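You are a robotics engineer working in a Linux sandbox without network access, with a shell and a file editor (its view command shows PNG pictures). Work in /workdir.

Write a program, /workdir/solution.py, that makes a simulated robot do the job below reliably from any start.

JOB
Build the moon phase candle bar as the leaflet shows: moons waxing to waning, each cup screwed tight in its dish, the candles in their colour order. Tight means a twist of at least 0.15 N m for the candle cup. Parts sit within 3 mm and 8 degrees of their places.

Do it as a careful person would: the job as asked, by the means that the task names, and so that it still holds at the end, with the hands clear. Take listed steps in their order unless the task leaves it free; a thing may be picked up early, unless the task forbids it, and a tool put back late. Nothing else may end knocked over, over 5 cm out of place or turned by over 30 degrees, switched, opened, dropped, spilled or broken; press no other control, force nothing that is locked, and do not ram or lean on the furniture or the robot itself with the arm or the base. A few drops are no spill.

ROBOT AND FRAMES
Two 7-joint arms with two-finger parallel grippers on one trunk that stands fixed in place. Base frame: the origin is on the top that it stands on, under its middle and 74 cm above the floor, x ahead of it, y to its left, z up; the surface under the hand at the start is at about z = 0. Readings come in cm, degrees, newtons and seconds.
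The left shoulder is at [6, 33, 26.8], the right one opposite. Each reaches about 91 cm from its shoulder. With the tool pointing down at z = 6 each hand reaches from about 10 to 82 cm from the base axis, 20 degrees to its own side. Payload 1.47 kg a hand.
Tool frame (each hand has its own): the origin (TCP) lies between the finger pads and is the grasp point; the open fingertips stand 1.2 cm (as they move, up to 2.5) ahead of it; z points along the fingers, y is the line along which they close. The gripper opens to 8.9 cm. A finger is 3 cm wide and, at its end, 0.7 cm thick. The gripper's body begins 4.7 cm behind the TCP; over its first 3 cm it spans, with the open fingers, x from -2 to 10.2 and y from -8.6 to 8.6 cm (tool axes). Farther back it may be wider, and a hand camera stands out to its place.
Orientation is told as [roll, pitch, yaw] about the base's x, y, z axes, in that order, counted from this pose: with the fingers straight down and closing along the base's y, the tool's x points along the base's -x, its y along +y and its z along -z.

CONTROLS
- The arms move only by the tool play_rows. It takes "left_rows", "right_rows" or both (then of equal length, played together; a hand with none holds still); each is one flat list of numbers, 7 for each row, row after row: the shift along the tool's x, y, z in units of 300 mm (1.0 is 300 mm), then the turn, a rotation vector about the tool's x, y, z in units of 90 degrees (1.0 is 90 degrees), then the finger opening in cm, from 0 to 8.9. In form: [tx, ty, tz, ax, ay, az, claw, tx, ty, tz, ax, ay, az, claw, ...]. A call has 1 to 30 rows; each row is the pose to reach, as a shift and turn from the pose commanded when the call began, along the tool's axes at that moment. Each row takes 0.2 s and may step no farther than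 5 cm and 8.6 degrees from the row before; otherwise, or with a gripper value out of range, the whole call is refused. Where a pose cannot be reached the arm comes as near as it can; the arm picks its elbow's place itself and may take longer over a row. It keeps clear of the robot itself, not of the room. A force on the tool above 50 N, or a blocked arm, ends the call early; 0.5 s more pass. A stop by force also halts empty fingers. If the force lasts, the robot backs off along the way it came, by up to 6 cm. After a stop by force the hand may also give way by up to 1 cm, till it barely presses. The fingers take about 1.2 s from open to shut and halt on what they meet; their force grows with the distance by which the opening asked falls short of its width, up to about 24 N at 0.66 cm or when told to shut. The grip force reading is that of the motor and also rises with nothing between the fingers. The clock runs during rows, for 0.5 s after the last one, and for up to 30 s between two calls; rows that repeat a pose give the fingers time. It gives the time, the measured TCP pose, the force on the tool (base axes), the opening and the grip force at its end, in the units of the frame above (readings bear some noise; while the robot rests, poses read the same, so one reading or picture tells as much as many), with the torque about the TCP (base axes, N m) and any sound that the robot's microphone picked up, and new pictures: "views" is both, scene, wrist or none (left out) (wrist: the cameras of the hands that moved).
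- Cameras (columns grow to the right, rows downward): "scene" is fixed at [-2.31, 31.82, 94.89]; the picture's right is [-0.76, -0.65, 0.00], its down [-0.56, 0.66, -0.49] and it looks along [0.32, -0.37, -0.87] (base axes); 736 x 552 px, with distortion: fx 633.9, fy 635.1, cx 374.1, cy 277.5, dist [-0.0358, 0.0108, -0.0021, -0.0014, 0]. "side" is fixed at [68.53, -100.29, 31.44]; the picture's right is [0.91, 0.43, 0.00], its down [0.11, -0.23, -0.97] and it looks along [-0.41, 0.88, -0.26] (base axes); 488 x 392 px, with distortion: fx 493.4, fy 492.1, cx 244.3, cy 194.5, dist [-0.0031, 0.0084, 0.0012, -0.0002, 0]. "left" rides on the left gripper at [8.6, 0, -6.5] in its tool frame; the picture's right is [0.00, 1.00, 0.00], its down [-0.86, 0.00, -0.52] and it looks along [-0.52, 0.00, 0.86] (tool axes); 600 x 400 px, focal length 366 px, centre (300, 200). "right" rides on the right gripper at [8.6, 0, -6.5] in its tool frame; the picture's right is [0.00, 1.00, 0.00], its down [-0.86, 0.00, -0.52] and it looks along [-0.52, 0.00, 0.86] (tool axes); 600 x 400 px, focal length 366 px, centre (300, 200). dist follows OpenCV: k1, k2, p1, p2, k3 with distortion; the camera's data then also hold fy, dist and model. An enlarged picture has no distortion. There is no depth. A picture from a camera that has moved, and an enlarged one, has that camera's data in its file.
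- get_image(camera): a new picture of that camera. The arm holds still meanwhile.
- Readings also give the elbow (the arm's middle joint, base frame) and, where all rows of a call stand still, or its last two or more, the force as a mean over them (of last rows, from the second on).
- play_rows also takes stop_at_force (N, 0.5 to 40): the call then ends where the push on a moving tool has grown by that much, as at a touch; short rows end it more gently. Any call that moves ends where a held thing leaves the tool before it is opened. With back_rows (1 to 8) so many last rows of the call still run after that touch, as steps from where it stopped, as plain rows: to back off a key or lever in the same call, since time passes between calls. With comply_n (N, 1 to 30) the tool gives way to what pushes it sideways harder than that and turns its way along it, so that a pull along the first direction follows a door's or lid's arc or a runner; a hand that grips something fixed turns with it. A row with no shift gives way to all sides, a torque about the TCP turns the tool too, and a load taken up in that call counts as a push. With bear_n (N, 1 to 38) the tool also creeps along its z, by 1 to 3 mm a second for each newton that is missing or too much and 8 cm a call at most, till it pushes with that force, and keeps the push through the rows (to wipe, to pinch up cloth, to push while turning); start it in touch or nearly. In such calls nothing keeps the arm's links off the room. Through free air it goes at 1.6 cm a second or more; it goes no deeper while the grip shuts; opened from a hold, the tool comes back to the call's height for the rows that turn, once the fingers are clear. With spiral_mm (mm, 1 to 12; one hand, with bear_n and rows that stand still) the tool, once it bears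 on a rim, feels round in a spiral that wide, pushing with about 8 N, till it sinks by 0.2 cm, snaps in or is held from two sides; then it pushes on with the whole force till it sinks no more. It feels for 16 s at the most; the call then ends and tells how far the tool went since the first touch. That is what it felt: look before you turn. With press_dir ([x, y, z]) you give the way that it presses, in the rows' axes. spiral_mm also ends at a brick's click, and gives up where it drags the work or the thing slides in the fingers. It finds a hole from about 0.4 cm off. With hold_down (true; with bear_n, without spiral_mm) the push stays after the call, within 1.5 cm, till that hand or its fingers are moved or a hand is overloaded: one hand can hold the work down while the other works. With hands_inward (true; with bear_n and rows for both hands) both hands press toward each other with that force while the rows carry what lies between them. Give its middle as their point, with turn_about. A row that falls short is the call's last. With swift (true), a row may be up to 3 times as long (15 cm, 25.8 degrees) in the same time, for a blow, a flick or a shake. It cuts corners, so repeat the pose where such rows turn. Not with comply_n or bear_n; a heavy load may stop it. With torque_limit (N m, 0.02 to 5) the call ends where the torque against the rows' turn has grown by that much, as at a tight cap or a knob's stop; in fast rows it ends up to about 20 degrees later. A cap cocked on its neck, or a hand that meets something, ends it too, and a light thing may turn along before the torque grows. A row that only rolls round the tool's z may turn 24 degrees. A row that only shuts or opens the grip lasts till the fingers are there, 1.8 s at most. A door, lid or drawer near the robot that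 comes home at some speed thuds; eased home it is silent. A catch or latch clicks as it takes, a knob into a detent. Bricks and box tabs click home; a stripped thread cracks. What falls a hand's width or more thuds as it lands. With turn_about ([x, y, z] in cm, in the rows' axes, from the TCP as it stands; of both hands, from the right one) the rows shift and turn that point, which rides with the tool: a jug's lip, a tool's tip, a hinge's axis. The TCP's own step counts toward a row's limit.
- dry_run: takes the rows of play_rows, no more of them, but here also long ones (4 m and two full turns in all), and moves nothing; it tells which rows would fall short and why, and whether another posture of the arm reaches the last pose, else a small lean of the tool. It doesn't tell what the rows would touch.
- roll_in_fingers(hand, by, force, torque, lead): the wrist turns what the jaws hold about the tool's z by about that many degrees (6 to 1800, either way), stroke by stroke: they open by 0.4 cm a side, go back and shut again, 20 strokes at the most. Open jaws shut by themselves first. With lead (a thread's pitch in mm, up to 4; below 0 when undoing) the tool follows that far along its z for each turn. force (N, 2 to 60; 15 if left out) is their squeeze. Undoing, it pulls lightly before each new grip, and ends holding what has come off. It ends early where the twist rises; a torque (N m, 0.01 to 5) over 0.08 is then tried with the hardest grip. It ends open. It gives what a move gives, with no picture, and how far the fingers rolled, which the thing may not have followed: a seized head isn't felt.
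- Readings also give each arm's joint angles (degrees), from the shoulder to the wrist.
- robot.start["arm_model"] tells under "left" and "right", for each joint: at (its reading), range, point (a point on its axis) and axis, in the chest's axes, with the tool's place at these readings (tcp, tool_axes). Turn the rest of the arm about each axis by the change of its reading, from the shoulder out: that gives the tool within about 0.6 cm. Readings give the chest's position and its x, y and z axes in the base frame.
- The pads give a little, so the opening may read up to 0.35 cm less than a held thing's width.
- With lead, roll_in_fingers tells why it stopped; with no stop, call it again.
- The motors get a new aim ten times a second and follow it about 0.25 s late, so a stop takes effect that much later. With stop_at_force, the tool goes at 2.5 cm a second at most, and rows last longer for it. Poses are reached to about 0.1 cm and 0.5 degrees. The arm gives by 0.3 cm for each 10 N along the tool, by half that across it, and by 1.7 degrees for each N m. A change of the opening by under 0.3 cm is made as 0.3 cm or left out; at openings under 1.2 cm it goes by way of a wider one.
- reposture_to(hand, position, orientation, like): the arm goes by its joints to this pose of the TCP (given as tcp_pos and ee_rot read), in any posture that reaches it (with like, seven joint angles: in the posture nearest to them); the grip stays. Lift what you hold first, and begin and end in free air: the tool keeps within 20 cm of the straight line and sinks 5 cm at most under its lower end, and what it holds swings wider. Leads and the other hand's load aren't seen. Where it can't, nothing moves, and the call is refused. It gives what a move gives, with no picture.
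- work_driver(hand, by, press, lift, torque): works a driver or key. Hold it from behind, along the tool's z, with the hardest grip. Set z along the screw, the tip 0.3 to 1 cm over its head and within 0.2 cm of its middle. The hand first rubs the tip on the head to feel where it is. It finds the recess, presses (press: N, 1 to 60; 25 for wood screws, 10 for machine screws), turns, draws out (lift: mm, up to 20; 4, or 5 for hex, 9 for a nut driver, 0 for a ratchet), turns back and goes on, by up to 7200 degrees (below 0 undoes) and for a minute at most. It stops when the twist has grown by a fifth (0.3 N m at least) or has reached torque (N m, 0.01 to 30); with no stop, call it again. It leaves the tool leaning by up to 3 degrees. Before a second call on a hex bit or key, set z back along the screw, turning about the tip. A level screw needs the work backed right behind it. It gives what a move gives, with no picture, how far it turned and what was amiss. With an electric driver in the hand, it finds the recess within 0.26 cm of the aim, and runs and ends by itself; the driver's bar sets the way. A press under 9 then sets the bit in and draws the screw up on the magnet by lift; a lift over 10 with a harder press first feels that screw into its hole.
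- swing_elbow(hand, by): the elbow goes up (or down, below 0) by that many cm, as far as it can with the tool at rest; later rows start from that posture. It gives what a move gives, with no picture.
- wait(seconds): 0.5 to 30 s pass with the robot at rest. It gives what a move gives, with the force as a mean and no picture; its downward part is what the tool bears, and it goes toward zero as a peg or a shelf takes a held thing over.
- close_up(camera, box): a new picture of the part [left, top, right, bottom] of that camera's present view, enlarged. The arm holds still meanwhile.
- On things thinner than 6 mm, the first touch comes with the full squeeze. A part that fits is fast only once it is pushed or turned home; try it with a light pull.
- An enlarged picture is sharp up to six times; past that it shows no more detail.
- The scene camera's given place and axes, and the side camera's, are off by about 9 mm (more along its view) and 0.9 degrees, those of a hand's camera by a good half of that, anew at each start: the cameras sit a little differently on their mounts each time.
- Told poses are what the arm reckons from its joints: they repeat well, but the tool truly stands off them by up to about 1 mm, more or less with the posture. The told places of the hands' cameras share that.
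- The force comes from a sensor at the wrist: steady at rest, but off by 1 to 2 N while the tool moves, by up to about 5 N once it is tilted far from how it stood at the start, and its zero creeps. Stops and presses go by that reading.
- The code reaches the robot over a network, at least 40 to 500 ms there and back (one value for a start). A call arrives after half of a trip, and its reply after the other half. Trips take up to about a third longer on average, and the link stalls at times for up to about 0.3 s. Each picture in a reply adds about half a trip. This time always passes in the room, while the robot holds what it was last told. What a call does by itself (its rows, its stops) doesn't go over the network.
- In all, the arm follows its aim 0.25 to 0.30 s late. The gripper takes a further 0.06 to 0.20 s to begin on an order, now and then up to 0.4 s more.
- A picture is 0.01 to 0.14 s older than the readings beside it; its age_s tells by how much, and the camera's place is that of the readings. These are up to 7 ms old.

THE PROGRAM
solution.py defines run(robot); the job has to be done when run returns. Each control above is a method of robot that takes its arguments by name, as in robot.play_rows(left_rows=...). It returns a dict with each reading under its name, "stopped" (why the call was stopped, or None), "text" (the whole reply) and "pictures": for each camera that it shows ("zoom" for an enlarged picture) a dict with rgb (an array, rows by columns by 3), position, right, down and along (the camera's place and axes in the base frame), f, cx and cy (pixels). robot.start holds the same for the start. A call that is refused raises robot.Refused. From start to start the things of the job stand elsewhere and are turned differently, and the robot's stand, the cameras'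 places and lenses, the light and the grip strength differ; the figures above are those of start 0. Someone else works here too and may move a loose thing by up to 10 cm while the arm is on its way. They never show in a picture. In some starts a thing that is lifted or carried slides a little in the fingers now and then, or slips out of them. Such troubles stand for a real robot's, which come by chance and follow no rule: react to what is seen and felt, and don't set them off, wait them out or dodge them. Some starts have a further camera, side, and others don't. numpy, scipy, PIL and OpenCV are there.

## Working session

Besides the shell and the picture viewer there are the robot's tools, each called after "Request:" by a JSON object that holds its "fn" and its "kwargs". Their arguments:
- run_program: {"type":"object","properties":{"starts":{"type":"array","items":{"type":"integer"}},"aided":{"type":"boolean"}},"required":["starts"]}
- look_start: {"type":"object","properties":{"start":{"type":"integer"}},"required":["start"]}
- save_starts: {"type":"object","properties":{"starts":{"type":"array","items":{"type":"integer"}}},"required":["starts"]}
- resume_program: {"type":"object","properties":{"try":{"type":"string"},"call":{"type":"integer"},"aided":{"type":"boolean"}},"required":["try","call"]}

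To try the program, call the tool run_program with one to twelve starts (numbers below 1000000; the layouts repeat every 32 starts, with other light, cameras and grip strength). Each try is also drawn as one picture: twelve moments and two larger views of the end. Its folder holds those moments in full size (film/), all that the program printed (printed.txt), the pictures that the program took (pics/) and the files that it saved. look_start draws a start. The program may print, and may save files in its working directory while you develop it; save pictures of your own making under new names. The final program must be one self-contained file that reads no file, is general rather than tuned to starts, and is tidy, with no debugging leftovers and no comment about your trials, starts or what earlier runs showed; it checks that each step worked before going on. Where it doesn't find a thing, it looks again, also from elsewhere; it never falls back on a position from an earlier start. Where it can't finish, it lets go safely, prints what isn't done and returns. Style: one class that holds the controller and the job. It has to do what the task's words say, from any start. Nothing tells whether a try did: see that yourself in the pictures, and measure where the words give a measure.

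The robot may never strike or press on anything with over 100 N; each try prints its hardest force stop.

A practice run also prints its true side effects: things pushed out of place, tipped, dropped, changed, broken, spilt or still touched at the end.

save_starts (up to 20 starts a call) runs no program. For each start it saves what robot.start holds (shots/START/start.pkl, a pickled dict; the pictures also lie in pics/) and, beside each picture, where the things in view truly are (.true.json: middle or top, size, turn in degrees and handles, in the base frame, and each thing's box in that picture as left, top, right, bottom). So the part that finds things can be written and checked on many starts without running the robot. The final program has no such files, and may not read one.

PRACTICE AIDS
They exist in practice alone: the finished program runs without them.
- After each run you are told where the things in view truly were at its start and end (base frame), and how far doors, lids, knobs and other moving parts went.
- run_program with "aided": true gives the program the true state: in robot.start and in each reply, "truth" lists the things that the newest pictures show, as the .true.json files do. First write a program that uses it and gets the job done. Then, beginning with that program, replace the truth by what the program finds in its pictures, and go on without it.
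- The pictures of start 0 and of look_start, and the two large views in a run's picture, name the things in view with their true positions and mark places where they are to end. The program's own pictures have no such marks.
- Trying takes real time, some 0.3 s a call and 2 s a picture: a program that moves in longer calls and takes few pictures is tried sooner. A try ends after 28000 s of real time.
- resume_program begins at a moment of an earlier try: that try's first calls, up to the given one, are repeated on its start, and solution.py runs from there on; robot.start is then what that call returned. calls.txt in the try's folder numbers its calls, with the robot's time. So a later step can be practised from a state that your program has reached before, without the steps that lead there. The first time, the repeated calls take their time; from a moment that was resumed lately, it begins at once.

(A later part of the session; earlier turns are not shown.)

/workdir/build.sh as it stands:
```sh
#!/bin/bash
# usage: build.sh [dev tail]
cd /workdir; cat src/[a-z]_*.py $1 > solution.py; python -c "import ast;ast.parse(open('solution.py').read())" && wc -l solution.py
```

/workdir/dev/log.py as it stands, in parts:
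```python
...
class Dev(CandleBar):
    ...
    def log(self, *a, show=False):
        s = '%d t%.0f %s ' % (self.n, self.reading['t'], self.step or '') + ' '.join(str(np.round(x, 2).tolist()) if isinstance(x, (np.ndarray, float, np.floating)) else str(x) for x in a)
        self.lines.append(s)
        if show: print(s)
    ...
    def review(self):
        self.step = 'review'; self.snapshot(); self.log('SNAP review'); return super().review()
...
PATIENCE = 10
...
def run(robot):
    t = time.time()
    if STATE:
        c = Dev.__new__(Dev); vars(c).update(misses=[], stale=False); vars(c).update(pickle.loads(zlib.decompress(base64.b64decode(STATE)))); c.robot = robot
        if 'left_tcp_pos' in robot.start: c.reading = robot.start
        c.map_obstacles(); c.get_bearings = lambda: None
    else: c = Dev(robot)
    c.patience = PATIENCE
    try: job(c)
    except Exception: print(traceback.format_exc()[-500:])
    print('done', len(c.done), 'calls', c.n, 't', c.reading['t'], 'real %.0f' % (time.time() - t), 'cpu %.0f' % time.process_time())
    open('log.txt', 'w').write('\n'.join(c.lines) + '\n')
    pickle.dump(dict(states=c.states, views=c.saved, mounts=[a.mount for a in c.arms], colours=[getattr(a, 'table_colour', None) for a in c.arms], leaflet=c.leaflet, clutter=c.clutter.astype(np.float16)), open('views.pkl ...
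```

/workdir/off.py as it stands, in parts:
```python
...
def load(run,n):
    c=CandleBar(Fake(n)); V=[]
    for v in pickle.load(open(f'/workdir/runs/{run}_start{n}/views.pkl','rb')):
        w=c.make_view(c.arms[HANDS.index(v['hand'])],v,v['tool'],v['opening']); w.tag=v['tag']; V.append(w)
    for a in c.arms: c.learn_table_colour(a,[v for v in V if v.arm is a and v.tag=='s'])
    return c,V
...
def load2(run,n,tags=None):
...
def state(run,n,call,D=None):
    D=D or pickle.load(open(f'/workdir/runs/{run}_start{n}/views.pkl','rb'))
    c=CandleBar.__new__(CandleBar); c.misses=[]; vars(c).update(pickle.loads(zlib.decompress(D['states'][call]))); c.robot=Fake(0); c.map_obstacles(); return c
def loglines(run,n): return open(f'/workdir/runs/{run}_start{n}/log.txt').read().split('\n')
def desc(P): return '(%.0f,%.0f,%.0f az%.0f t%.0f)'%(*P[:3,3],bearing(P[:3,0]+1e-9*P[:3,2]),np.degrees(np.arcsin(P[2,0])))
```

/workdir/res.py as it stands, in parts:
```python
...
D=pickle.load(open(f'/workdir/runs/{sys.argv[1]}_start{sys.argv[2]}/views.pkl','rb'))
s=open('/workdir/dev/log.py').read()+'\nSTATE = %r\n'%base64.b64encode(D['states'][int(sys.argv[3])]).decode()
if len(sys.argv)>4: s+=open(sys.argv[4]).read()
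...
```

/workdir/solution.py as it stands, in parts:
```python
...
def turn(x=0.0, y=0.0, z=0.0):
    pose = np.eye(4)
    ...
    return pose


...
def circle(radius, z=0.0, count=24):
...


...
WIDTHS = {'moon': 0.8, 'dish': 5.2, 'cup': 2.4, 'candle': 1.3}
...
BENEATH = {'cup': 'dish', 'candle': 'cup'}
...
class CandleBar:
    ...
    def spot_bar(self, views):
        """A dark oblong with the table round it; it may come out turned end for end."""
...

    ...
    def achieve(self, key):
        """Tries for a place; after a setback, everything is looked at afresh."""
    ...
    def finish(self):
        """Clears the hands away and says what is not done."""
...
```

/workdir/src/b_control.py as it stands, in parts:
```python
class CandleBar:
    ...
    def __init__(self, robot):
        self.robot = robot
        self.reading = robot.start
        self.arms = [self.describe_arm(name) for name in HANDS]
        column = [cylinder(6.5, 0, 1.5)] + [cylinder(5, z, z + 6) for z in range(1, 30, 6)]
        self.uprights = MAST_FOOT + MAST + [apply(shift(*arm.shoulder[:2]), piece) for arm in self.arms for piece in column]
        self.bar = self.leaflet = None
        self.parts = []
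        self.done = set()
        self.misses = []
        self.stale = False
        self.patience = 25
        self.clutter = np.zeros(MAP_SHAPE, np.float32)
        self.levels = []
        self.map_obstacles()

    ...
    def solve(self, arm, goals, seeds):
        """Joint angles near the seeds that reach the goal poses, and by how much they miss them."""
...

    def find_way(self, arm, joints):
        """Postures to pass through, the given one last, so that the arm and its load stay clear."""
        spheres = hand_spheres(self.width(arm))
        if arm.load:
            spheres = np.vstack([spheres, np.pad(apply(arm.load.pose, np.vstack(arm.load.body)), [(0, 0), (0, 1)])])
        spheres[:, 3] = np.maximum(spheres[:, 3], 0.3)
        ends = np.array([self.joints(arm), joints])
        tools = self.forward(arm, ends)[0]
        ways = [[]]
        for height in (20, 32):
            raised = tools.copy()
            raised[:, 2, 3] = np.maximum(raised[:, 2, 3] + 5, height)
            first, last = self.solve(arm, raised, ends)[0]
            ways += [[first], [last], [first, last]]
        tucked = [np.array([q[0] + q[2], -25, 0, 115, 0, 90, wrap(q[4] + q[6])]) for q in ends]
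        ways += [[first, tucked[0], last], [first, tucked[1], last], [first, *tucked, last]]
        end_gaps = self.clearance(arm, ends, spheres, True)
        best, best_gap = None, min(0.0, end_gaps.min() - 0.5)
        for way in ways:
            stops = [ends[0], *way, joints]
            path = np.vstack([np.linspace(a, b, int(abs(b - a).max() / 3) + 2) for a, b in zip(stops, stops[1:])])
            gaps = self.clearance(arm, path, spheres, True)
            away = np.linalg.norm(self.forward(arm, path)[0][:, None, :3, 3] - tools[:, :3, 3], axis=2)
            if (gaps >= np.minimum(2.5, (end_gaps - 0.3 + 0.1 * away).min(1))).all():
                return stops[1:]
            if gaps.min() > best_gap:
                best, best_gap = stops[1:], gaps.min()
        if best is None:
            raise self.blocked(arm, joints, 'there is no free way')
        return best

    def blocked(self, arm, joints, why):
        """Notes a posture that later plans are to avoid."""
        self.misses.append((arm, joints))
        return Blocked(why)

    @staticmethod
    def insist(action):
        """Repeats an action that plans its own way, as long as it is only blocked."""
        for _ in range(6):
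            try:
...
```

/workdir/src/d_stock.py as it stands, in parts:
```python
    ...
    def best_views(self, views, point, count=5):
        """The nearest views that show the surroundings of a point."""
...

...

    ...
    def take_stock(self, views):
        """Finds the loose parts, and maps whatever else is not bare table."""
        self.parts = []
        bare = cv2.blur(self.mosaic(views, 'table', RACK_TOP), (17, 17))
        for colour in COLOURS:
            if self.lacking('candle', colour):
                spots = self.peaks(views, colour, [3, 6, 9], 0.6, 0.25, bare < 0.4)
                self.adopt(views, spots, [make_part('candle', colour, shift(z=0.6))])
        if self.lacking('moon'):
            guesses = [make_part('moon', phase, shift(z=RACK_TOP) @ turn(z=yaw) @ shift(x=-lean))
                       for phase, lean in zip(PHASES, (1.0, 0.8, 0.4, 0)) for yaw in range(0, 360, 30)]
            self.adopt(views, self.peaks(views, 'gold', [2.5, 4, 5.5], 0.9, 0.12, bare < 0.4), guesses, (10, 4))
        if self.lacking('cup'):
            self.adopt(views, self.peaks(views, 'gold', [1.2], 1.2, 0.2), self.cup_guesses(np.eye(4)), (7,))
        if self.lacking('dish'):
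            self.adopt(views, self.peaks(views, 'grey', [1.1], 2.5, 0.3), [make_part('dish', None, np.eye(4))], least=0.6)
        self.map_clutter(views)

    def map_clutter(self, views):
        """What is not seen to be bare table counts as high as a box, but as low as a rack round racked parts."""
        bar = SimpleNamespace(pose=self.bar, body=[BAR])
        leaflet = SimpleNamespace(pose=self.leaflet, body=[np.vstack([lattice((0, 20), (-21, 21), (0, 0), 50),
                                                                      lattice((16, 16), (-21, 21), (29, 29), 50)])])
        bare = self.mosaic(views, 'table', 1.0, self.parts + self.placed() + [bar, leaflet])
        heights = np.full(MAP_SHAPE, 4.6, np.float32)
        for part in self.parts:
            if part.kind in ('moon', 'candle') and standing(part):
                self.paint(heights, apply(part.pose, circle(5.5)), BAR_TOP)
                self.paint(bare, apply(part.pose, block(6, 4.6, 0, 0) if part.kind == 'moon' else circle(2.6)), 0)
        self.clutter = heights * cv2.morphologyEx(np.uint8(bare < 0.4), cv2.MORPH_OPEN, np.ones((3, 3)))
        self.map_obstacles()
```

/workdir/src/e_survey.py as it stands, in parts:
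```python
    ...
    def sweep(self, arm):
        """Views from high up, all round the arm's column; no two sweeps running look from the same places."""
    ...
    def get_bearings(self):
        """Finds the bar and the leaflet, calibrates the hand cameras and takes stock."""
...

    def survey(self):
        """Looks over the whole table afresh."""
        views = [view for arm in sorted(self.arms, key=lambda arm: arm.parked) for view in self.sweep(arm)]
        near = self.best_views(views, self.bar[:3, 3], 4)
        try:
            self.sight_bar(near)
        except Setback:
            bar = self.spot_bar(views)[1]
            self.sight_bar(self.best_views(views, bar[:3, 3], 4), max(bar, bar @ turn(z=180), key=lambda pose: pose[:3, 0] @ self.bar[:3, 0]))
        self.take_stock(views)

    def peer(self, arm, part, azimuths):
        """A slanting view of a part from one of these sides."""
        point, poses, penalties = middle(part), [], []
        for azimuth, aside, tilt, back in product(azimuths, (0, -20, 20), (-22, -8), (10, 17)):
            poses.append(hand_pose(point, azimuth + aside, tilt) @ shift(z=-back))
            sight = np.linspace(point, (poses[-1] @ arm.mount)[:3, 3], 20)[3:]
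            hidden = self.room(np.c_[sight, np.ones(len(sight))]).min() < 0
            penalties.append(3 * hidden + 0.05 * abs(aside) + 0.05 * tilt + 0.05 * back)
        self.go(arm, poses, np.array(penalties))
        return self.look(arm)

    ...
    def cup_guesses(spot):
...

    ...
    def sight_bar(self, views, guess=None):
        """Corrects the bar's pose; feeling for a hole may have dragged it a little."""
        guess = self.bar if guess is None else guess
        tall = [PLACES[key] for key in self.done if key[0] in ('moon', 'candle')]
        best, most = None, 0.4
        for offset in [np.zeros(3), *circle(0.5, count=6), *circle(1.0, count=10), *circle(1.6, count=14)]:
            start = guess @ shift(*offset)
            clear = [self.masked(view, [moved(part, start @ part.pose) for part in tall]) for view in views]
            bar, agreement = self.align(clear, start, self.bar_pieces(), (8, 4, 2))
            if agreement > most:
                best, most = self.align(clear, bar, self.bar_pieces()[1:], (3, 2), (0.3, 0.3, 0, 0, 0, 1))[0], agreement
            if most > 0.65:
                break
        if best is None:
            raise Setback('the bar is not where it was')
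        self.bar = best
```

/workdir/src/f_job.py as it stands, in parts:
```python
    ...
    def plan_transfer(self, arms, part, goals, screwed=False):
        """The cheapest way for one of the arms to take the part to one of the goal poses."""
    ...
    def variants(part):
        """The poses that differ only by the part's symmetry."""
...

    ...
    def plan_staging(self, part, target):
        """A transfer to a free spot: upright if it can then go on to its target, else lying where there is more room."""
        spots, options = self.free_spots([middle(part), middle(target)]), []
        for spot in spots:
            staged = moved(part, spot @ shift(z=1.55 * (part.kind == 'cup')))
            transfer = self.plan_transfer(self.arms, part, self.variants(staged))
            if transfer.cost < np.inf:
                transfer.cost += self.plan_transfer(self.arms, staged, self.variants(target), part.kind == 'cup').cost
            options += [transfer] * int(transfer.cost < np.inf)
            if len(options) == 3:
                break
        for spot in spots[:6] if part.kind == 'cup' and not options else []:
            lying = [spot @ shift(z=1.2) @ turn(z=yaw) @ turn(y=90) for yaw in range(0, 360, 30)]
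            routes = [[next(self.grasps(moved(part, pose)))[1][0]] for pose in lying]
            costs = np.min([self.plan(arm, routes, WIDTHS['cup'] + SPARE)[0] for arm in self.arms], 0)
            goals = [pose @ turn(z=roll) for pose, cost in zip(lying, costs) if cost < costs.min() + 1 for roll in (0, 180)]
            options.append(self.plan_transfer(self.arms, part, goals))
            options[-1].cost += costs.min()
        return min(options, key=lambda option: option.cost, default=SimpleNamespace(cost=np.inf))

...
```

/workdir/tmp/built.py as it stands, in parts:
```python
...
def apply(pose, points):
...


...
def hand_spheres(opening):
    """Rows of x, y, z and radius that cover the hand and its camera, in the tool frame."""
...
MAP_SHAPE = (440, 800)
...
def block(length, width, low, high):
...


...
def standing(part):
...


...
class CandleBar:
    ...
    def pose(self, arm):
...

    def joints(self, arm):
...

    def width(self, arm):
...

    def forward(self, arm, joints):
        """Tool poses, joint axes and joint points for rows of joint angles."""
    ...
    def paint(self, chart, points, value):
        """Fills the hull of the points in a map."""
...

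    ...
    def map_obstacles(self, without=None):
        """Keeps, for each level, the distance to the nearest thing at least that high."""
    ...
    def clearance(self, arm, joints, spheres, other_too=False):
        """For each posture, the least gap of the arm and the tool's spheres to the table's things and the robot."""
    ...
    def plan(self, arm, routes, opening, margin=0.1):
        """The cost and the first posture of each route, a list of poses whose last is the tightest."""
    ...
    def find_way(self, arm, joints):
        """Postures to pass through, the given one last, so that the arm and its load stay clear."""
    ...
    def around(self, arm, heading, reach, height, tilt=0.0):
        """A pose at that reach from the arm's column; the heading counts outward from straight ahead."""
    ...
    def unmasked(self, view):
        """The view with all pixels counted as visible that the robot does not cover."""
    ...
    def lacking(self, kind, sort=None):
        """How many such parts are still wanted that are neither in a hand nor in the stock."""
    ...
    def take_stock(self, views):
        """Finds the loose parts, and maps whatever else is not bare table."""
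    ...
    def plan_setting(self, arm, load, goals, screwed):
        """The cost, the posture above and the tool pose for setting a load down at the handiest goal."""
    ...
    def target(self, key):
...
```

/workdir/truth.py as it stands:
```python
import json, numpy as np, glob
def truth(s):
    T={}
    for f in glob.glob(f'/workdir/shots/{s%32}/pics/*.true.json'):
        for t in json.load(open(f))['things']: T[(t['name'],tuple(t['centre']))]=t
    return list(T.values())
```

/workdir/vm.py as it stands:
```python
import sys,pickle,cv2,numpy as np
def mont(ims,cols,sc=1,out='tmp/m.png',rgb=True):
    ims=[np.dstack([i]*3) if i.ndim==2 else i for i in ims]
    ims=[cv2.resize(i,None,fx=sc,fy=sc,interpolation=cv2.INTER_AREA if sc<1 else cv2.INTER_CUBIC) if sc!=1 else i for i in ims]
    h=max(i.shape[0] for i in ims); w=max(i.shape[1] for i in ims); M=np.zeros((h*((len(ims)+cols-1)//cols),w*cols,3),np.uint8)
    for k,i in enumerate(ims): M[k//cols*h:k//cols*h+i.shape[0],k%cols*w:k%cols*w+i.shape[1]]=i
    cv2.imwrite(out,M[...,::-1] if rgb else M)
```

```bash
cd /workdir && python - <<'EOF'
s=open('src/f_job.py').read()
s=s.replace("""                transfer.cost += self.plan_transfer(self.arms, staged, self.variants(target), part.kind == 'cup').cost
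            options += [transfer] * int(transfer.cost < np.inf)
            if len(options) == 3:
                break
""","""                transfer.cost += self.plan_transfer(self.arms, staged, self.variants(target), part.kind == 'cup').cost
                options.append(transfer)
            if sum(option.cost < np.inf for option in options) == 3:
                break
""")
open('src/f_job.py','w').write(s)
d=open('src/d_stock.py').read()
d=d.replace("""        heights = np.full(MAP_SHAPE, 4.6, np.float32)
""","""        self.paint(bare, apply(self.bar, block(44, 14, 0, 0)), 1)
        heights = np.full(MAP_SHAPE, 4.6, np.float32)
""")
open('src/d_stock.py','w').write(d)
EOF
for n in 0 1 2 3 4 5 6 7 8 9 10 11; do grep -B4 -A2 "no free way" runs/025_start$n/log.txt | cut -c1-170 | sed "s/^/$n: /"; done | head -60
```

```text
1: 626 t1321 cup2 SNAP real 3551
1: 626 t1321 cup2 vias 3
1: 631 t1330 cup2 sight cup None [9.42, 17.49, 1.2] d [-0.21, 0.24] score 0.81
1: 631 t1330 cup2 take left cup None cost 6.04 tilt -25.0 q [95, -58, -54, 172, 150, -44, -47]
1: 632 t1336 cup2 SETBACK there is no free way
1: 634 t1341 cup2 SNAP survey
1: 634 t1341 cup2 stock 0 0s 
3: 321 t596 dish1 vias 1
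3: 324 t605 dish1 sight dish None [1.45, 12.33, 0.0] d [-0.12, 0.01] score 0.93
3: 328 t615 dish1 held w 5.03
3: 329 t615 dish1 SNAP fit
3: 329 t615 dish1 SETBACK there is no free way
3: 332 t624 dish1 stopped play_rows stopped in row 13 (left hand): the force on the tool changed by as muc [1.32, 12.2, 2.87] F [-0.7, 0.6, 1.2] w 5.03
3: 332 t624 dish1 lower 0.01 F [-0.7, 0.6, 1.2]
3: --
3: 405 t745 dish2 vias 1
3: 408 t754 dish2 sight dish None [1.31, 12.24, -0.0] d [-0.19, -0.01] score 0.93
3: 412 t764 dish2 held w 5.03
3: 413 t764 dish2 SNAP fit
3: 413 t764 dish2 SETBACK there is no free way
3: 416 t772 dish2 stopped play_rows stopped in row 12 (left hand): the force on the tool changed by as muc [1.25, 12.14, 2.82] F [-0.1, 0.2, 0.6] w 5.03
3: 416 t772 dish2 lower -0.04 F [-0.1, 0.2, 0.6]
3: --
3: 447 t820 dish2 vias 1
3: 450 t828 dish2 sight dish None [1.26, 12.24, 0.0] d [-0.09, -0.11] score 0.93
3: 454 t838 dish2 held w 5.19
3: 455 t838 dish2 SNAP fit
3: 455 t838 dish2 SETBACK there is no free way
3: 458 t846 dish2 stopped play_rows stopped in row 12 (left hand): the force on the tool changed by as muc [1.25, 12.18, 2.84] F [0.0, 0.2, 0.9] w 5.19
3: 458 t846 dish2 lower -0.02 F [0.0, 0.2, 0.9]
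8: 431 t795 dish2 stopped play_rows stopped in row 11 (right hand): the force on the tool changed by as mu [24.0, -8.33, 5.29] F [-0.7, -0.5, 1.2] w 5.04
8: 431 t795 dish2 lower 0.16 F [-0.7, -0.5, 1.2]
8: 434 t798 dish3 SNAP real 2321
8: 434 t798 dish3 take right dish None cost 1.02 tilt -20.0 q [-8, 18, 4, 118, 22, 53, 56]
8: 435 t800 dish3 SETBACK there is no free way
8: 437 t804 dish3 SNAP survey
8: 437 t804 dish3 vias 1
```

```bash
cd /workdir && cat > tmp/b.py <<'EOF'
exec(open('/workdir/off.py').read())
def detail(c,arm,joints):
    spheres = hand_spheres(c.width(arm))
    if arm.load: spheres = np.vstack([spheres, np.pad(apply(arm.load.pose, np.vstack(arm.load.body)), [(0, 0), (0, 1)])])
    spheres[:, 3] = np.maximum(spheres[:, 3], 0.3)
    ends=np.array([c.joints(arm),joints]); print(' ends',ends.round(),c.clearance(arm,ends,spheres,True),[desc(t) for t in c.forward(arm,ends)[0]])
    try: w=c.find_way(arm,joints); print(' way',len(w))
    except Setback as e: print(' FAIL')
for n,call,key in ((3,329,('dish',1)),(3,413,('dish',2))):
    c=state('025',n,call); arm=[a for a in c.arms if a.load][0]
    cost,post,seat=c.plan_setting(arm,arm.load,c.variants(c.target(key)),False); print(n,cost); detail(c,arm,post)
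c=state('025',8,434); key=('dish',3); p=[p for p in c.parts if p.kind=='dish'][0]; c.map_obstacles(p)
t=c.plan_transfer(c.arms,p,c.variants(c.target(key))); print(t.arm.name,t.cost,[a.parked for a in c.arms]); detail(c,t.arm,t.posture)
c=state('025',1,634); arm=c.arms[0]; print(c.joints(arm),desc(c.pose(arm)))
costs,postures=c.plan(arm,[[c.around(arm,70,36,36)]],3.5,1.0); detail(c,arm,postures[0])
EOF
python tmp/b.py
```

```text
3 0.4082742529887481
 ends [[160. -49. -48. 168. 131. -39.  20.]
 [ 85.   2.  -4. 137. -31.  37. -89.]] [4.71 3.1 ] ['(1,12,10 az45 t-20)', '(18,-11,12 az166 t-20)']
 FAIL
3 0.04500618396423251
 ends [[161. -48. -47. 167. 131. -39.  20.]
 [ 61.  -9.   1. 146.  26.  50.  59.]] [4.7  2.88] ['(1,12,10 az45 t-20)', '(17,-1,12 az16 t-20)']
 FAIL
right 1.0172958613488285 [True, False]
 ends [[ 77. -25.   8. 168. -51.  47. -54.]
 [ -8.  18.   4. 118.  22.  53.  56.]] [1.34 4.7 ] ['(20,-8,11 az177 t-38)', '(54,-31,9 az-75 t-20)']
 FAIL
[104.5 -41.7   7.3 160.9  -9.8  77.5 -37.5] (4,14,17 az-150 t-22)
 ends [[104. -42.   7. 161. -10.  78. -38.]
 [-70. -23.   0. 117.  -0.  85.  -0.]] [ 2.8  19.94] ['(4,14,17 az-150 t-22)', '(18,67,36 az70 t-0)']
 FAIL
```

```bash
cd /workdir && python - <<'EOF'
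b=open('src/b_control.py').read()
old=b[b.index("    def find_way"):b.index("    def blocked")]
new='''    def find_way(self, arm, joints):
        """Postures to pass through, the given one last, so that the arm and its load stay clear."""
        spheres = hand_spheres(self.width(arm))
        if arm.load:
            spheres = np.vstack([spheres, np.pad(apply(arm.load.pose, np.vstack(arm.load.body)), [(0, 0), (0, 1)])])
        spheres[:, 3] = np.maximum(spheres[:, 3], 0.3)
        ends = np.array([self.joints(arm), joints])
        tools, end_gaps = self.forward(arm, ends)[0], self.clearance(arm, ends, spheres, True)

        def farthest(start, end):
            """The last clear posture on the line; near the ends, less room is asked for."""
            path = np.linspace(start, end, int(abs(end - start).max() / 3) + 2)
            away = np.linalg.norm(self.forward(arm, path)[0][:, None, :3, 3] - tools[:, :3, 3], axis=2)
            tight = self.clearance(arm, path, spheres, True) < np.minimum(margin, (end_gaps - 0.3 + 0.1 * away).min(1))
            return path[max(0, tight.argmax() - 2)] if tight.any() else end

        ways = [list(ends)]
        for height in (20, 32):
            raised = tools.copy()
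            raised[:, 2, 3] = np.maximum(raised[:, 2, 3] + 5, height)
            first, last = self.solve(arm, raised, ends)[0]
            ways += [[ends[0], *stops, joints] for stops in ([first], [last], [first, last])]
        for margin in (2.5, 1.2):
            way = next((way for way in ways if all(farthest(a, b) is b for a, b in zip(way, way[1:]))), None)
            way = way or self.explore(arm, ends, farthest)
            if way:
                return way[1:]
        raise self.blocked(arm, joints, 'there is no free way')

    def explore(self, arm, ends, farthest):
        """Grows a random tree of clear moves from either end till the two meet, and straightens the way found."""
        typical = np.array([[*ends[0][:1], -25, 0, 115, 0, 90, *ends[0][6:]], *ends])
        low, high = np.maximum(typical.min(0) - 25, arm.limits[:, 0] + 8), np.minimum(typical.max(0) + 25, arm.limits[:, 1] - 8)
        trees = [[[end]] for end in ends]
        for attempt in range(250):
            aim = self.random.uniform(low, high)
            for tree in trees[::(1, -1)[attempt % 2]]:
                branch = min(tree, key=lambda branch: np.linalg.norm(branch[-1] - aim))
                aim = farthest(branch[-1], aim)
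                tree.append(branch + [aim])
            if trees[0][-1][-1] is trees[1][-1][-1]:
                rest, way = trees[0][-1][1:] + trees[1][-1][-2::-1], [ends[0]]
                while rest:
                    index = next((i for i in range(len(rest))[::-1] if farthest(way[-1], rest[i]) is rest[i]), 0)
                    way, rest = way + [rest[index]], rest[index + 1:]
                return way
        return None

'''
b=b.replace(old,new).replace("        self.misses = []\n        self.stale","        self.misses = []\n        self.random = np.random.default_rng(0)\n        self.stale")
open('src/b_control.py','w').write(b)
o=open('off.py').read()
o=o.replace("c.misses=[]; ","c.misses=[]; c.random=np.random.default_rng(0); ")
open('off.py','w').write(o)
d=open('dev/log.py').read()
d=d.replace("misses=[], stale=False","misses=[], stale=False, random=np.random.default_rng(0)")
open('dev/log.py','w').write(d)
t=open('tmp/b.py').read()
t=t.replace("    try: w=c.find_way(arm,joints); print(' way',len(w))\n    except Setback as e: print(' FAIL')","""    for rep in range(3):
      t0=time.time()
      try: w=c.find_way(arm,joints); print(' way %.1fs'%(time.time()-t0),[x.round().astype(int).tolist() for x in w[:-1]],[desc(t) for t in c.forward(arm,np.array(w))[0][:-1]])
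      except Setback as e: print(' FAIL',time.time()-t0)""")
open('tmp/b.py','w').write(t)
EOF
python tmp/b.py
```

```text
3 0.4082742529887481
 ends [[160. -49. -48. 168. 131. -39.  20.]
 [ 85.   2.  -4. 137. -31.  37. -89.]] [4.71 3.1 ] ['(1,12,10 az45 t-20)', '(18,-11,12 az166 t-20)']
 way 14.2s [[119, -23, -30, 129, 138, -60, 40], [144, -40, -43, 160, 93, -18, -11], [117, -29, -33, 149, 15, 23, -67]] ['(23,3,30 az110 t-25)', '(7,-6,19 az-10 t-8)', '(7,-12,26 az-143 t37)']
 way 0.6s [[118, -59, -3, 136, 150, -62, 0], [82, -71, -11, 135, 8, 27, -106]] ['(9,10,41 az48 t-37)', '(19,8,69 az-172 t2)']
 way 15.2s [[75, -34, 11, 166, 138, -62, -59]] ['(25,25,21 az11 t43)']
3 0.04500618396423251
 ends [[161. -48. -47. 167. 131. -39.  20.]
 [ 61.  -9.   1. 146.  26.  50.  59.]] [4.7  2.88] ['(1,12,10 az45 t-20)', '(17,-1,12 az16 t-20)']
 way 12.0s [[108, -28, -30, 129, 141, -59, 81]] ['(27,7,31 az170 t-26)']
 way 0.3s [[107, -60, -2, 136, 151, -62, 59]] ['(13,11,41 az140 t-45)']
 way 0.7s [[122, -34, 13, 164, 129, -41, 21], [76, -35, 9, 144, 121, -45, 25]] ['(5,6,20 az27 t-5)', '(28,5,36 az72 t-24)']
right 1.0172958613488285 [True, False]
 ends [[ 77. -25.   8. 168. -51.  47. -54.]
 [ -8.  18.   4. 118.  22.  53.  56.]] [1.34 4.7 ] ['(20,-8,11 az177 t-38)', '(54,-31,9 az-75 t-20)']
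 way 1.1s [[-24, -49, 9, 106, 44, 32, -7]] ['(38,-32,84 az-97 t66)']
 way 0.9s [[16, -15, -11, 114, -24, 111, -6]] ['(34,-41,35 az4 t-32)']
 way 0.5s [[-32, -40, -16, 119, -74, 108, -41]] ['(-1,-68,54 az-40 t-35)']
[104.5 -41.7   7.3 160.9  -9.8  77.5 -37.5] (4,14,17 az-150 t-22)
 ends [[104. -42.   7. 161. -10.  78. -38.]
 [-70. -23.   0. 117.  -0.  85.  -0.]] [ 2.8  19.94] ['(4,14,17 az-150 t-22)', '(18,67,36 az70 t-0)']
 way 3.3s [[108, -45, 6, 155, -10, 81, -36], [109, -66, 10, 98, 17, 113, -60]] ['(3,12,22 az-149 t-18)', '(-8,32,60 az169 t17)']
 way 1.8s [[100, -60, -23, 159, -9, 87, -39]] ['(8,16,21 az-129 t1)']
 way 1.4s [[108, -51, 2, 163, -14, 89, -37]] ['(7,18,19 az-149 t-26)']
```

```bash
cd /workdir && python - <<'EOF'
b=open('src/b_control.py').read()
b=b.replace("""            away = np.linalg.norm(self.forward(arm, path)[0][:, None, :3, 3] - tools[:, :3, 3], axis=2)
            tight = self.clearance(arm, path, spheres, True) < np.minimum(margin, (end_gaps - 0.3 + 0.1 * away).min(1))
""","""            points = self.forward(arm, path)[0][:, :3, 3]
            away = np.linalg.norm(points[:, None] - tools[:, :3, 3], axis=2)
            tight = self.clearance(arm, path, spheres, True) < np.minimum(margin, (end_gaps - 0.3 + 0.1 * away).min(1))
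            tight |= (abs(points - [28, 0, 24]) > [34, 76, 26]).any(1) & (away.min(1) > 15)
""").replace("""The last clear posture on the line; near the ends, less room is asked for.""","""The last clear posture over the table on this line; near the ends, less room is asked for.""")
open('src/b_control.py','w').write(b)
EOF
python tmp/b.py | cut -c1-200; cat > tmp/c.py <<'EOF'
exec(open('/workdir/off.py').read())
for n in range(12):
    c,V=load2('025',n,('look_from',))
    groups=[]
    for v in V:
        if not groups or v.n-groups[-1][-1].n>12 or v.step!=groups[-1][-1].step: groups.append([])
        groups[-1].append(v)
    D=pickle.load(open(f'/workdir/runs/025_start{n}/views.pkl','rb'))
    for g in groups:
        if len(g)<8: continue
        after=min([k for k in D['states'] if k>=g[-1].n],default=None)
        if after is None: continue
        c.bar=state('025',n,after,D).bar; c.done=g[-1].done
        c.parts=[]; 
        for a in c.arms: a.load=None
        g=[c.unmasked(v) for v in g]
        c.take_stock(g)
        print(n,g[0].n,g[0].step,len(g),'lack',[c.lacking(k) for k in ('moon','dish','cup','candle')],' '.join('(%.0f,%.0f%s)%d'%(*p.pose[:2,3],'S' if standing(p) else '',100*p.score) for p in c.parts if p.kind=='cup'),flush=True)
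EOF
python tmp/c.py
```

```text
3 0.4082742529887481
 ends [[160. -49. -48. 168. 131. -39.  20.]
 [ 85.   2.  -4. 137. -31.  37. -89.]] [4.71 3.1 ] ['(1,12,10 az45 t-20)', '(18,-11,12 az166 t-20)']
 way 13.4s [[119, -23, -30, 129, 138, -60, 40], [144, -40, -43, 160, 93, -18, -11], [117, -29, -33, 149, 15, 23, -67]] ['(23,3,30 az110 t-25)', '(7,-6,19 az-10 t-8)', '(7,-12,26 az-143 t37)']
 way 1.0s [[118, -59, -3, 136, 150, -62, 0], [82, -13, -47, 140, 38, 41, -11], [84, -38, -8, 136, -7, 30, -97]] ['(9,10,41 az48 t-37)', '(38,1,20 az-16 t3)', '(18,-11,47 az-173 t-7)']
 FAIL 14.929793357849121
3 0.04500618396423251
 ends [[161. -48. -47. 167. 131. -39.  20.]
 [ 61.  -9.   1. 146.  26.  50.  59.]] [4.7  2.88] ['(1,12,10 az45 t-20)', '(17,-1,12 az16 t-20)']
 way 12.0s [[108, -28, -30, 129, 141, -59, 81]] ['(27,7,31 az170 t-26)']
 way 0.3s [[107, -60, -2, 136, 151, -62, 59]] ['(13,11,41 az140 t-45)']
 way 0.7s [[122, -34, 13, 164, 129, -41, 21], [76, -35, 9, 144, 121, -45, 25]] ['(5,6,20 az27 t-5)', '(28,5,36 az72 t-24)']
right 1.0172958613488285 [True, False]
 ends [[ 77. -25.   8. 168. -51.  47. -54.]
 [ -8.  18.   4. 118.  22.  53.  56.]] [1.34 4.7 ] ['(20,-8,11 az177 t-38)', '(54,-31,9 az-75 t-20)']
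 way 1.5s [[2, -36, 16, 160, 8, 56, 13], [-8, 4, 5, 133, 14, 62, 40]] ['(32,-26,15 az-2 t-0)', '(42,-30,10 az-52 t-21)']
 way 0.5s [[16, -15, -11, 114, -24, 111, -6]] ['(34,-41,35 az4 t-32)']
 way 0.4s [[-28, -31, -13, 120, -60, 100, -26]] ['(12,-69,48 az-30 t-26)']
[104.5 -41.7   7.3 160.9  -9.8  77.5 -37.5] (4,14,17 az-150 t-22)
 ends [[104. -42.   7. 161. -10.  78. -38.]
 [-70. -23.   0. 117.  -0.  85.  -0.]] [ 2.8  19.94] ['(4,14,17 az-150 t-22)', '(18,67,36 az70 t-0)']
 way 4.6s [[100, -60, -23, 159, -9, 87, -39]] ['(8,16,21 az-129 t1)']
 way 1.3s [[108, -51, 2, 163, -14, 89, -37]] ['(7,18,19 az-149 t-26)']
 way 1.2s [[90, -64, 6, 148, -7, 107, -29]] ['(8,21,30 az-119 t-16)']
0 3 None 28 lack [0, 0, 0, 0] (23,-47)79 (31,-40)78 (48,0)74 (3,10)71
0 164 moon4 12 lack [0, 0, 0, 0] (23,-47)76 (48,0)74 (31,-40)73 (3,10)70
0 213 moon4 12 lack [0, 0, 1, 0] (31,-40)76 (49,0)73 (3,10)68
0 285 moon5 12 lack [0, 0, 0, 0] (23,-47)76 (31,-40)74 (49,0)73 (3,10)70
0 334 moon5 12 lack [0, 0, 1, 0] (31,-40)76 (49,0)72 (3,10)67
0 404 moon6 12 lack [0, 0, 0, 0] (23,-47)75 (49,0)75 (31,-40)73 (3,10)69
0 449 moon6 12 lack [0, 0, 1, 0] (31,-40)77 (49,0)72 (3,10)68
1 3 None 28 lack [0, 0, 0, 0] (20,41)80 (9,17)76 (47,46)75 (9,-18)74
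1 219 moon6 12 lack [0, 0, 1, 0] (47,46)75 (9,17)73 (9,-18)72
1 390 cup0 12 lack [0, 0, 0, 0] (20,41)77 (58,53)77 (9,17)73 (9,-18)72
1 448 cup0 12 lack [0, 0, 0, 0] (20,41)78 (52,40S)75 (9,-18)70 (10,17)70
1 536 cup1 12 lack [0, 0, 0, 0] (9,17)73 (9,-18)72 (28,56S)72 (59,45S)72
1 581 cup1 12 lack [0, 0, 0, 0] (9,-18)72 (28,56S)72 (59,45S)70 (10,17)70
2 5 None 28 lack [0, 0, 0, 0] (29,19)81 (18,28)79 (38,-28)78 (34,-45)77
2 87 moon0 12 lack [1, 0, 0, 0] (18,28)77 (34,-45)77 (39,-28)76 (29,19)76
2 135 moon0 12 lack [1, 0, 0, 0] (38,-28)77 (34,-45)77 (29,19)76 (18,28)74
2 246 moon4 12 lack [0, 0, 1, 0] (34,-45)76 (29,19)76 (38,-28)76
2 369 dish1 24 lack [0, 0, 0, 0] (34,-45)76 (29,19)76 (18,28)75 (38,-28)74
2 472 dish3 12 lack [0, 0, 0, 0] (29,19)77 (34,-45)76 (18,28)75 (39,-28)74
3 3 None 28 lack [0, 0, 0, 0] (16,-42)79 (42,13)76 (-4,-8)74 (35,16)70
3 230 dish0 12 lack [0, 0, 0, 0] (16,-42)78 (42,13)74 (35,16)73 (-4,-8)68
3 276 dish0 12 lack [0, 0, 0, 0] (16,-42)79 (42,13)74 (35,16)71 (-4,-8)68
3 338 dish1 24 lack [0, 0, 0, 0] (16,-42)78 (42,13)73 (35,16)70 (-4,-8)69
3 422 dish2 12 lack [0, 0, 0, 0] (16,-42)78 (42,13)73 (35,16)71 (-4,-8)69
3 464 dish2 12 lack [0, 0, 0, 0] (16,-43)80 (42,13)75 (35,16)71 (-4,-7)68
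4 3 None 28 lack [0, 0, 0, 0] (42,42)77 (20,-5)76 (7,9)75 (25,65)71
4 305 cup0 12 lack [0, 0, 0, 0] (42,42)75 (24,58S)71 (20,-5)68 (7,10)66
4 347 cup0 12 lack [0, 0, 0, 0] (42,42)75 (24,58S)74 (20,-5)69 (7,10)66
4 440 cup1 12 lack [0, 0, 0, 0] (50,50S)72 (24,58S)72 (20,-5)69 (7,9)67
4 485 cup1 12 lack [0, 0, 0, 0] (24,58S)74 (50,50S)74 (20,-5)69 (7,9)66
4 551 cup2 12 lack [0, 0, 0, 0] (50,50S)72 (24,58S)70 (7,10)68 (20,-5)68
5 3 None 28 lack [0, 0, 0, 0] (61,-39)79 (28,-49)78 (45,26)77 (37,25)76
5 209 dish0 24 lack [0, 0, 0, 0] (61,-39)79 (28,-49)76 (45,26)76 (37,25)74
5 284 dish1 12 lack [0, 0, 0, 0] (61,-39)77 (45,26)77 (28,-49)76 (37,25)74
6 3 None 28 lack [0, 0, 0, 0] (41,-6)85 (44,7)80 (19,-48)79 (5,-58)73
6 225 dish0 12 lack [0, 1, 1, 0] (41,-6)77 (44,7)74 (6,-58)73
6 267 dish0 12 lack [0, 0, 1, 0] (41,-6)77 (44,7)77 (5,-58)75
6 370 dish3 12 lack [0, 0, 0, 0] (19,-48)80 (41,-6)78 (44,7)74 (6,-58)73
6 412 dish3 12 lack [0, 0, 0, 0] (19,-48)79 (41,-6)77 (44,7)77 (6,-58)72
6 556 cup1 12 lack [0, 0, 1, 0] (19,-48)80 (5,-58)73
6 629 cup1 12 lack [0, 0, 1, 0] (26,-54S)77 (5,-58)74
7 4 None 28 lack [0, 0, 0, 0] (18,-2)79 (33,-60)76 (2,13)75 (0,-22)72
7 143 moon3 12 lack [0, 0, 0, 0] (2,13S)78 (33,-59)76 (0,-22)71 (18,-2)70
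7 190 moon3 12 lack [0, 0, 0, 0] (2,13)76 (33,-60)74 (0,-22)70 (18,-2)70
7 374 cup0 24 lack [0, 0, 0, 0] (2,13)77 (33,-59)77 (0,-22)71 (18,-2)66
7 456 cup1 24 lack [0, 0, 0, 0] (33,-60)76 (2,13)76 (0,-22)72 (14,3)42
8 6 None 28 lack [0, 0, 0, 0] (16,3)78 (24,-46)77 (39,-48)76 (47,29)64
8 208 moon6 12 lack [0, 1, 0, 0] (24,-46)77 (47,29)77 (39,-48)76 (16,4)69
8 255 moon6 12 lack [0, 0, 0, 0] (24,-46)79 (39,-47)75 (47,28)74 (16,4)69
8 323 dish0 24 lack [0, 0, 0, 0] (24,-46)77 (47,29)75 (39,-47)75 (16,4)69
8 440 dish3 10 lack [0, 0, 0, 0] (24,-46)77 (47,28)75 (39,-47)74 (16,4)65
8 531 cup1 12 lack [0, 0, 0, 0] (24,-46)75 (39,-47)75 (16,4)68
9 6 None 28 lack [0, 0, 0, 0] (6,-43)79 (22,21)78 (30,-43)77 (35,40)69
9 224 dish0 12 lack [0, 0, 1, 0] (30,-43)77 (36,39)73 (22,21)66
9 266 dish0 12 lack [0, 0, 0, 0] (30,-43)76 (6,-43)74 (35,40)69 (22,21)65
9 361 cup0 12 lack [0, 0, 0, 0] (6,-43)78 (30,-43)76 (35,39)70 (22,21)65
9 463 cup1 12 lack [0, 0, 0, 0] (6,-43)74 (52,16S)73 (30,-43)73
9 518 cup2 12 lack [0, 0, 0, 0] (30,-43)77 (6,-43)76
10 3 None 28 lack [0, 0, 0, 0] (13,-14)80 (46,1)80 (47,-57)79 (9,-61)74
10 246 dish2 12 lack [0, 0, 0, 0] (47,-57)78 (46,2)76 (13,-13)73 (9,-61)71
10 288 dish2 12 lack [0, 0, 0, 0] (46,2)79 (47,-57)78 (13,-14)72 (9,-61)70
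10 362 cup0 12 lack [0, 0, 0, 0] (47,-57)78 (55,6)78 (13,-13)76 (9,-61)73
10 452 cup1 24 lack [0, 0, 0, 0] (47,-57)78 (13,-14)72 (9,-61)72
10 557 cup2 12 lack [0, 0, 0, 0] (54,-60S)76 (9,-61)72 (13,-13)72
10 600 cup2 12 lack [0, 0, 0, 0] (54,-60S)74 (13,-13)74 (9,-61)72
11 3 None 28 lack [0, 0, 0, 0] (16,-40)82 (19,28)81 (45,-34)78 (36,43)78
11 82 moon0 12 lack [0, 0, 1, 0] (16,-40)82 (45,-34)78 (36,43)77
11 131 moon0 12 lack [0, 0, 0, 0] (16,-40)82 (36,43)79 (45,-34)78 (19,28)75
11 310 dish0 12 lack [0, 1, 1, 0] (45,-34)78 (36,43)75 (19,28)74
```

```bash
cd /workdir && python - <<'EOF'
b=open('src/b_control.py').read()
b=b.replace("""        ways = [list(ends)]
        for height in (20, 32):""","""        ways, hints = [list(ends)], []
        for height in (20, 32):""").replace("""for stops in ([first], [last], [first, last])]
        for margin""","""for stops in ([first], [last], [first, last])]
            hints += [first, last]
        for margin""").replace("self.explore(arm, ends, farthest)","self.explore(arm, ends, hints, farthest)").replace("def explore(self, arm, ends, farthest)","def explore(self, arm, ends, hints, farthest)")
b=b.replace("""        for attempt in range(250):
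            aim = self.random.uniform(low, high)
""","""        for attempt, aim in enumerate([*hints, *self.random.uniform(low, high, (250, 7))]):
""")
open('src/b_control.py','w').write(b)
e=open('src/e_survey.py').read()
old=e[e.index("    def survey(self)"):e.index("    def peer(")]
new='''    def survey(self):
        """Looks over the whole table afresh, and once more from elsewhere if a part is missing."""
        views = []
        for _ in range(2):
            views += [view for arm in sorted(self.arms, key=lambda arm: arm.parked) for view in self.sweep(arm)]
            try:
                self.sight_bar(self.best_views(views, self.bar[:3, 3], 4))
            except Setback:
                bar = self.spot_bar(views)[1]
                bar = max(bar, bar @ turn(z=180), key=lambda pose: pose[:3, 0] @ self.bar[:3, 0])
                self.sight_bar(self.best_views(views, bar[:3, 3], 4), bar)
            self.take_stock(views)
            if not any(self.lacking(kind) for kind in WIDTHS):
                break

'''
e=e.replace(old,new)
e=e.replace("""        for offset in [np.zeros(3), *circle(0.5, count=6), *circle(1.0, count=10), *circle(1.6, count=14)]:
""","""        for offset in [np.zeros(3), *circle(0.5, count=6), *circle(1.0, count=10), *circle(1.6, count=14)] if views else []:
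""")
open('src/e_survey.py','w').write(e)
d=open('src/d_stock.py').read()
d=d.replace("self.cup_guesses(np.eye(4)), (7,))","self.cup_guesses(np.eye(4)), (7,), 0.5)")
open('src/d_stock.py','w').write(d)
EOF
python tmp/b.py | grep -v "ends\|^ \[" | cut -c1-60
cat > tmp/short.py <<'EOF'
def job(c):
    c.get_bearings()
    for kind, index in [('moon',3),('dish',0),('dish',3),('cup',0),('cup',3),('candle',0),('candle',3)]:
        if kind not in BENEATH or (BENEATH[kind], index) in c.done: c.achieve((kind, index))
    c.review(); c.finish()
LIMIT=3000; PATIENCE=6
EOF
cat dev/log.py tmp/short.py > tmp/tail.py; ./build.sh tmp/tail.py; python -m pyflakes solution.py | head
```

```text
3 0.4082742529887481
 way 2.6s [[167, -55, -29, 135, 152, -76, 12], [67, -39, -31
 way 2.2s [[167, -55, -29, 135, 152, -76, 12], [96, -48, -63
 way 1.8s [[167, -55, -29, 135, 152, -76, 12], [144, -56, -2
3 0.04500618396423251
 way 1.8s [[158, -63, -28, 150, 141, -59, 31], [99, -68, -22
 way 0.7s [[167, -55, -29, 135, 152, -76, 12], [152, -58, -1
 way 2.0s [[167, -55, -29, 135, 152, -76, 12], [140, -37, -2
right 1.0172958613488285 [True, False]
 way 0.6s [[51, -23, -17, 103, 14, 96, 11], [-17, 12, 12, 14
 way 0.5s [[6, -33, -14, 121, -34, 110, 17]] ['(27,-51,39 az
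 way 0.3s [[37, -15, 4, 151, -32, 66, -14], [9, -22, -4, 161
[104.5 -41.7   7.3 160.9  -9.8  77.5 -37.5] (4,14,17 az-150 
 way 4.7s [[100, -60, -23, 159, -9, 87, -39]] ['(8,16,21 az-
 way 2.8s [[98, -67, 2, 147, -14, 102, -62]] ['(10,18,33 az-
 way 2.4s [[87, -63, -1, 149, 8, 94, -56]] ['(4,15,31 az-143
1499 solution.py
python3.13: No module named pyflakes
```

Request:
{"fn": "run_program", "kwargs": {"starts": [10,11,12,13,14,15,16,17,18,19,20,21], "aided": true}}

```text
start 10: the simulator could not run this start; take another

start 11: the simulator could not run this start; take another

start 12: the simulator could not run this start; take another

start 13: the simulator could not run this start; take another

start 14: the simulator could not run this start; take another

start 15: the simulator could not run this start; take another

start 16: the simulator could not run this start; take another

start 17: the program ran to its end; ended at 489 s after 186 calls; force stops 0; side effects: none; picture: runs/030_start17/film.png
truly, at the start (base frame, cm): candle bar middle [27.1, -7.6, 1.7], turned -89.0 degrees; crescent moon middle [38.5, 1.6, 4.1], turned -90.0 degrees; half moon middle [36.9, -51.8, 4.1], turned 92.0 degrees; gibbous moon middle [38.5, 12.8, 4.1], turned -90.0 degrees; full moon middle [38.5, 7.8, 4.1], turned -90.0 degrees; gibbous moon middle [36.7, -46.0, 4.1], turned -88.0 degrees; half moon middle [38.5, -2.9, 4.1], turned 90.0 degrees; crescent moon middle [36.4, -39.0, 4.1], turned -88.0 degrees; drip dish middle [25.8, 26.9, 0.6], turned 124.0 degrees; drip dish middle [52.6, 3.8, 0.6], turned 99.0 degrees; drip dish middle [13.0, -21.8, 0.6], turned -117.0 degrees; drip dish middle [32.5, -62.9, 0.6], turned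 -37.0 degrees; chime candle middle [39.6, -24.4, 5.6], turned -92.0 degrees; chime candle middle [39.8, -19.2, 5.6], turned -92.0 degrees; chime candle middle [39.5, -29.6, 5.6], turned -92.0 degrees; chime candle middle [40.0, -14.0, 5.6], turned -92.0 degrees
truly, at the end (base frame, cm): candle bar middle [26.7, -7.1, 1.7], turned -88.0 degrees; crescent moon middle [38.5, 1.6, 4.1], turned -90.0 degrees; half moon middle [36.9, -51.8, 4.1], turned 92.0 degrees; gibbous moon middle [38.5, 12.8, 4.1], turned -90.0 degrees; full moon middle [30.3, -7.0, 4.3], turned -87.0 degrees; gibbous moon middle [36.7, -46.0, 4.1], turned -88.0 degrees; half moon middle [38.5, -2.9, 4.1], turned 90.0 degrees; crescent moon middle [36.4, -39.0, 4.1], turned -88.0 degrees; drip dish middle [23.7, 7.8, 2.7], turned 110.0 degrees; drip dish middle [52.6, 3.8, 0.6], turned 99.0 degrees; drip dish middle [13.0, -21.8, 0.6], turned -117.0 degrees; drip dish middle [24.9, -22.2, 2.8], turned -19.0 degrees; chime candle middle [39.6, -24.4, 5.6], turned -92.0 degrees; chime candle middle [39.8, -19.2, 5.6], turned -92.0 degrees; chime candle middle [39.5, -29.6, 5.6], turned -92.0 degrees; chime candle middle [40.0, -14.0, 5.6], turned -92.0 degrees
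^
  File "solution.py", line 1497, in job
    if kind not in BENEATH or (BENEATH[kind], index) in c.done: c.achieve((kind, index))
                                                                ~~~~~~~~~^^^^^^^^^^^^^^^
  File "solution.py", line 1346, in achieve
    self.place(key)
    ~~~~~~~~~~^^^^^
  File "solution.py", line 1470, in place
    if time.time() - T0 > LIMIT: raise RuntimeError('dev limit')
                                 ^^^^^^^^^^^^^^^^^^^^^^^^^^^^^^^
RuntimeError: dev limit

done 4 calls 186 t 487.8 real 3533 cpu 219

start 18: the simulator could not run this start; take another

start 19: the simulator could not run this start; take another

start 20: the simulator could not run this start; take another

start 21: the simulator could not run this start; take another
```

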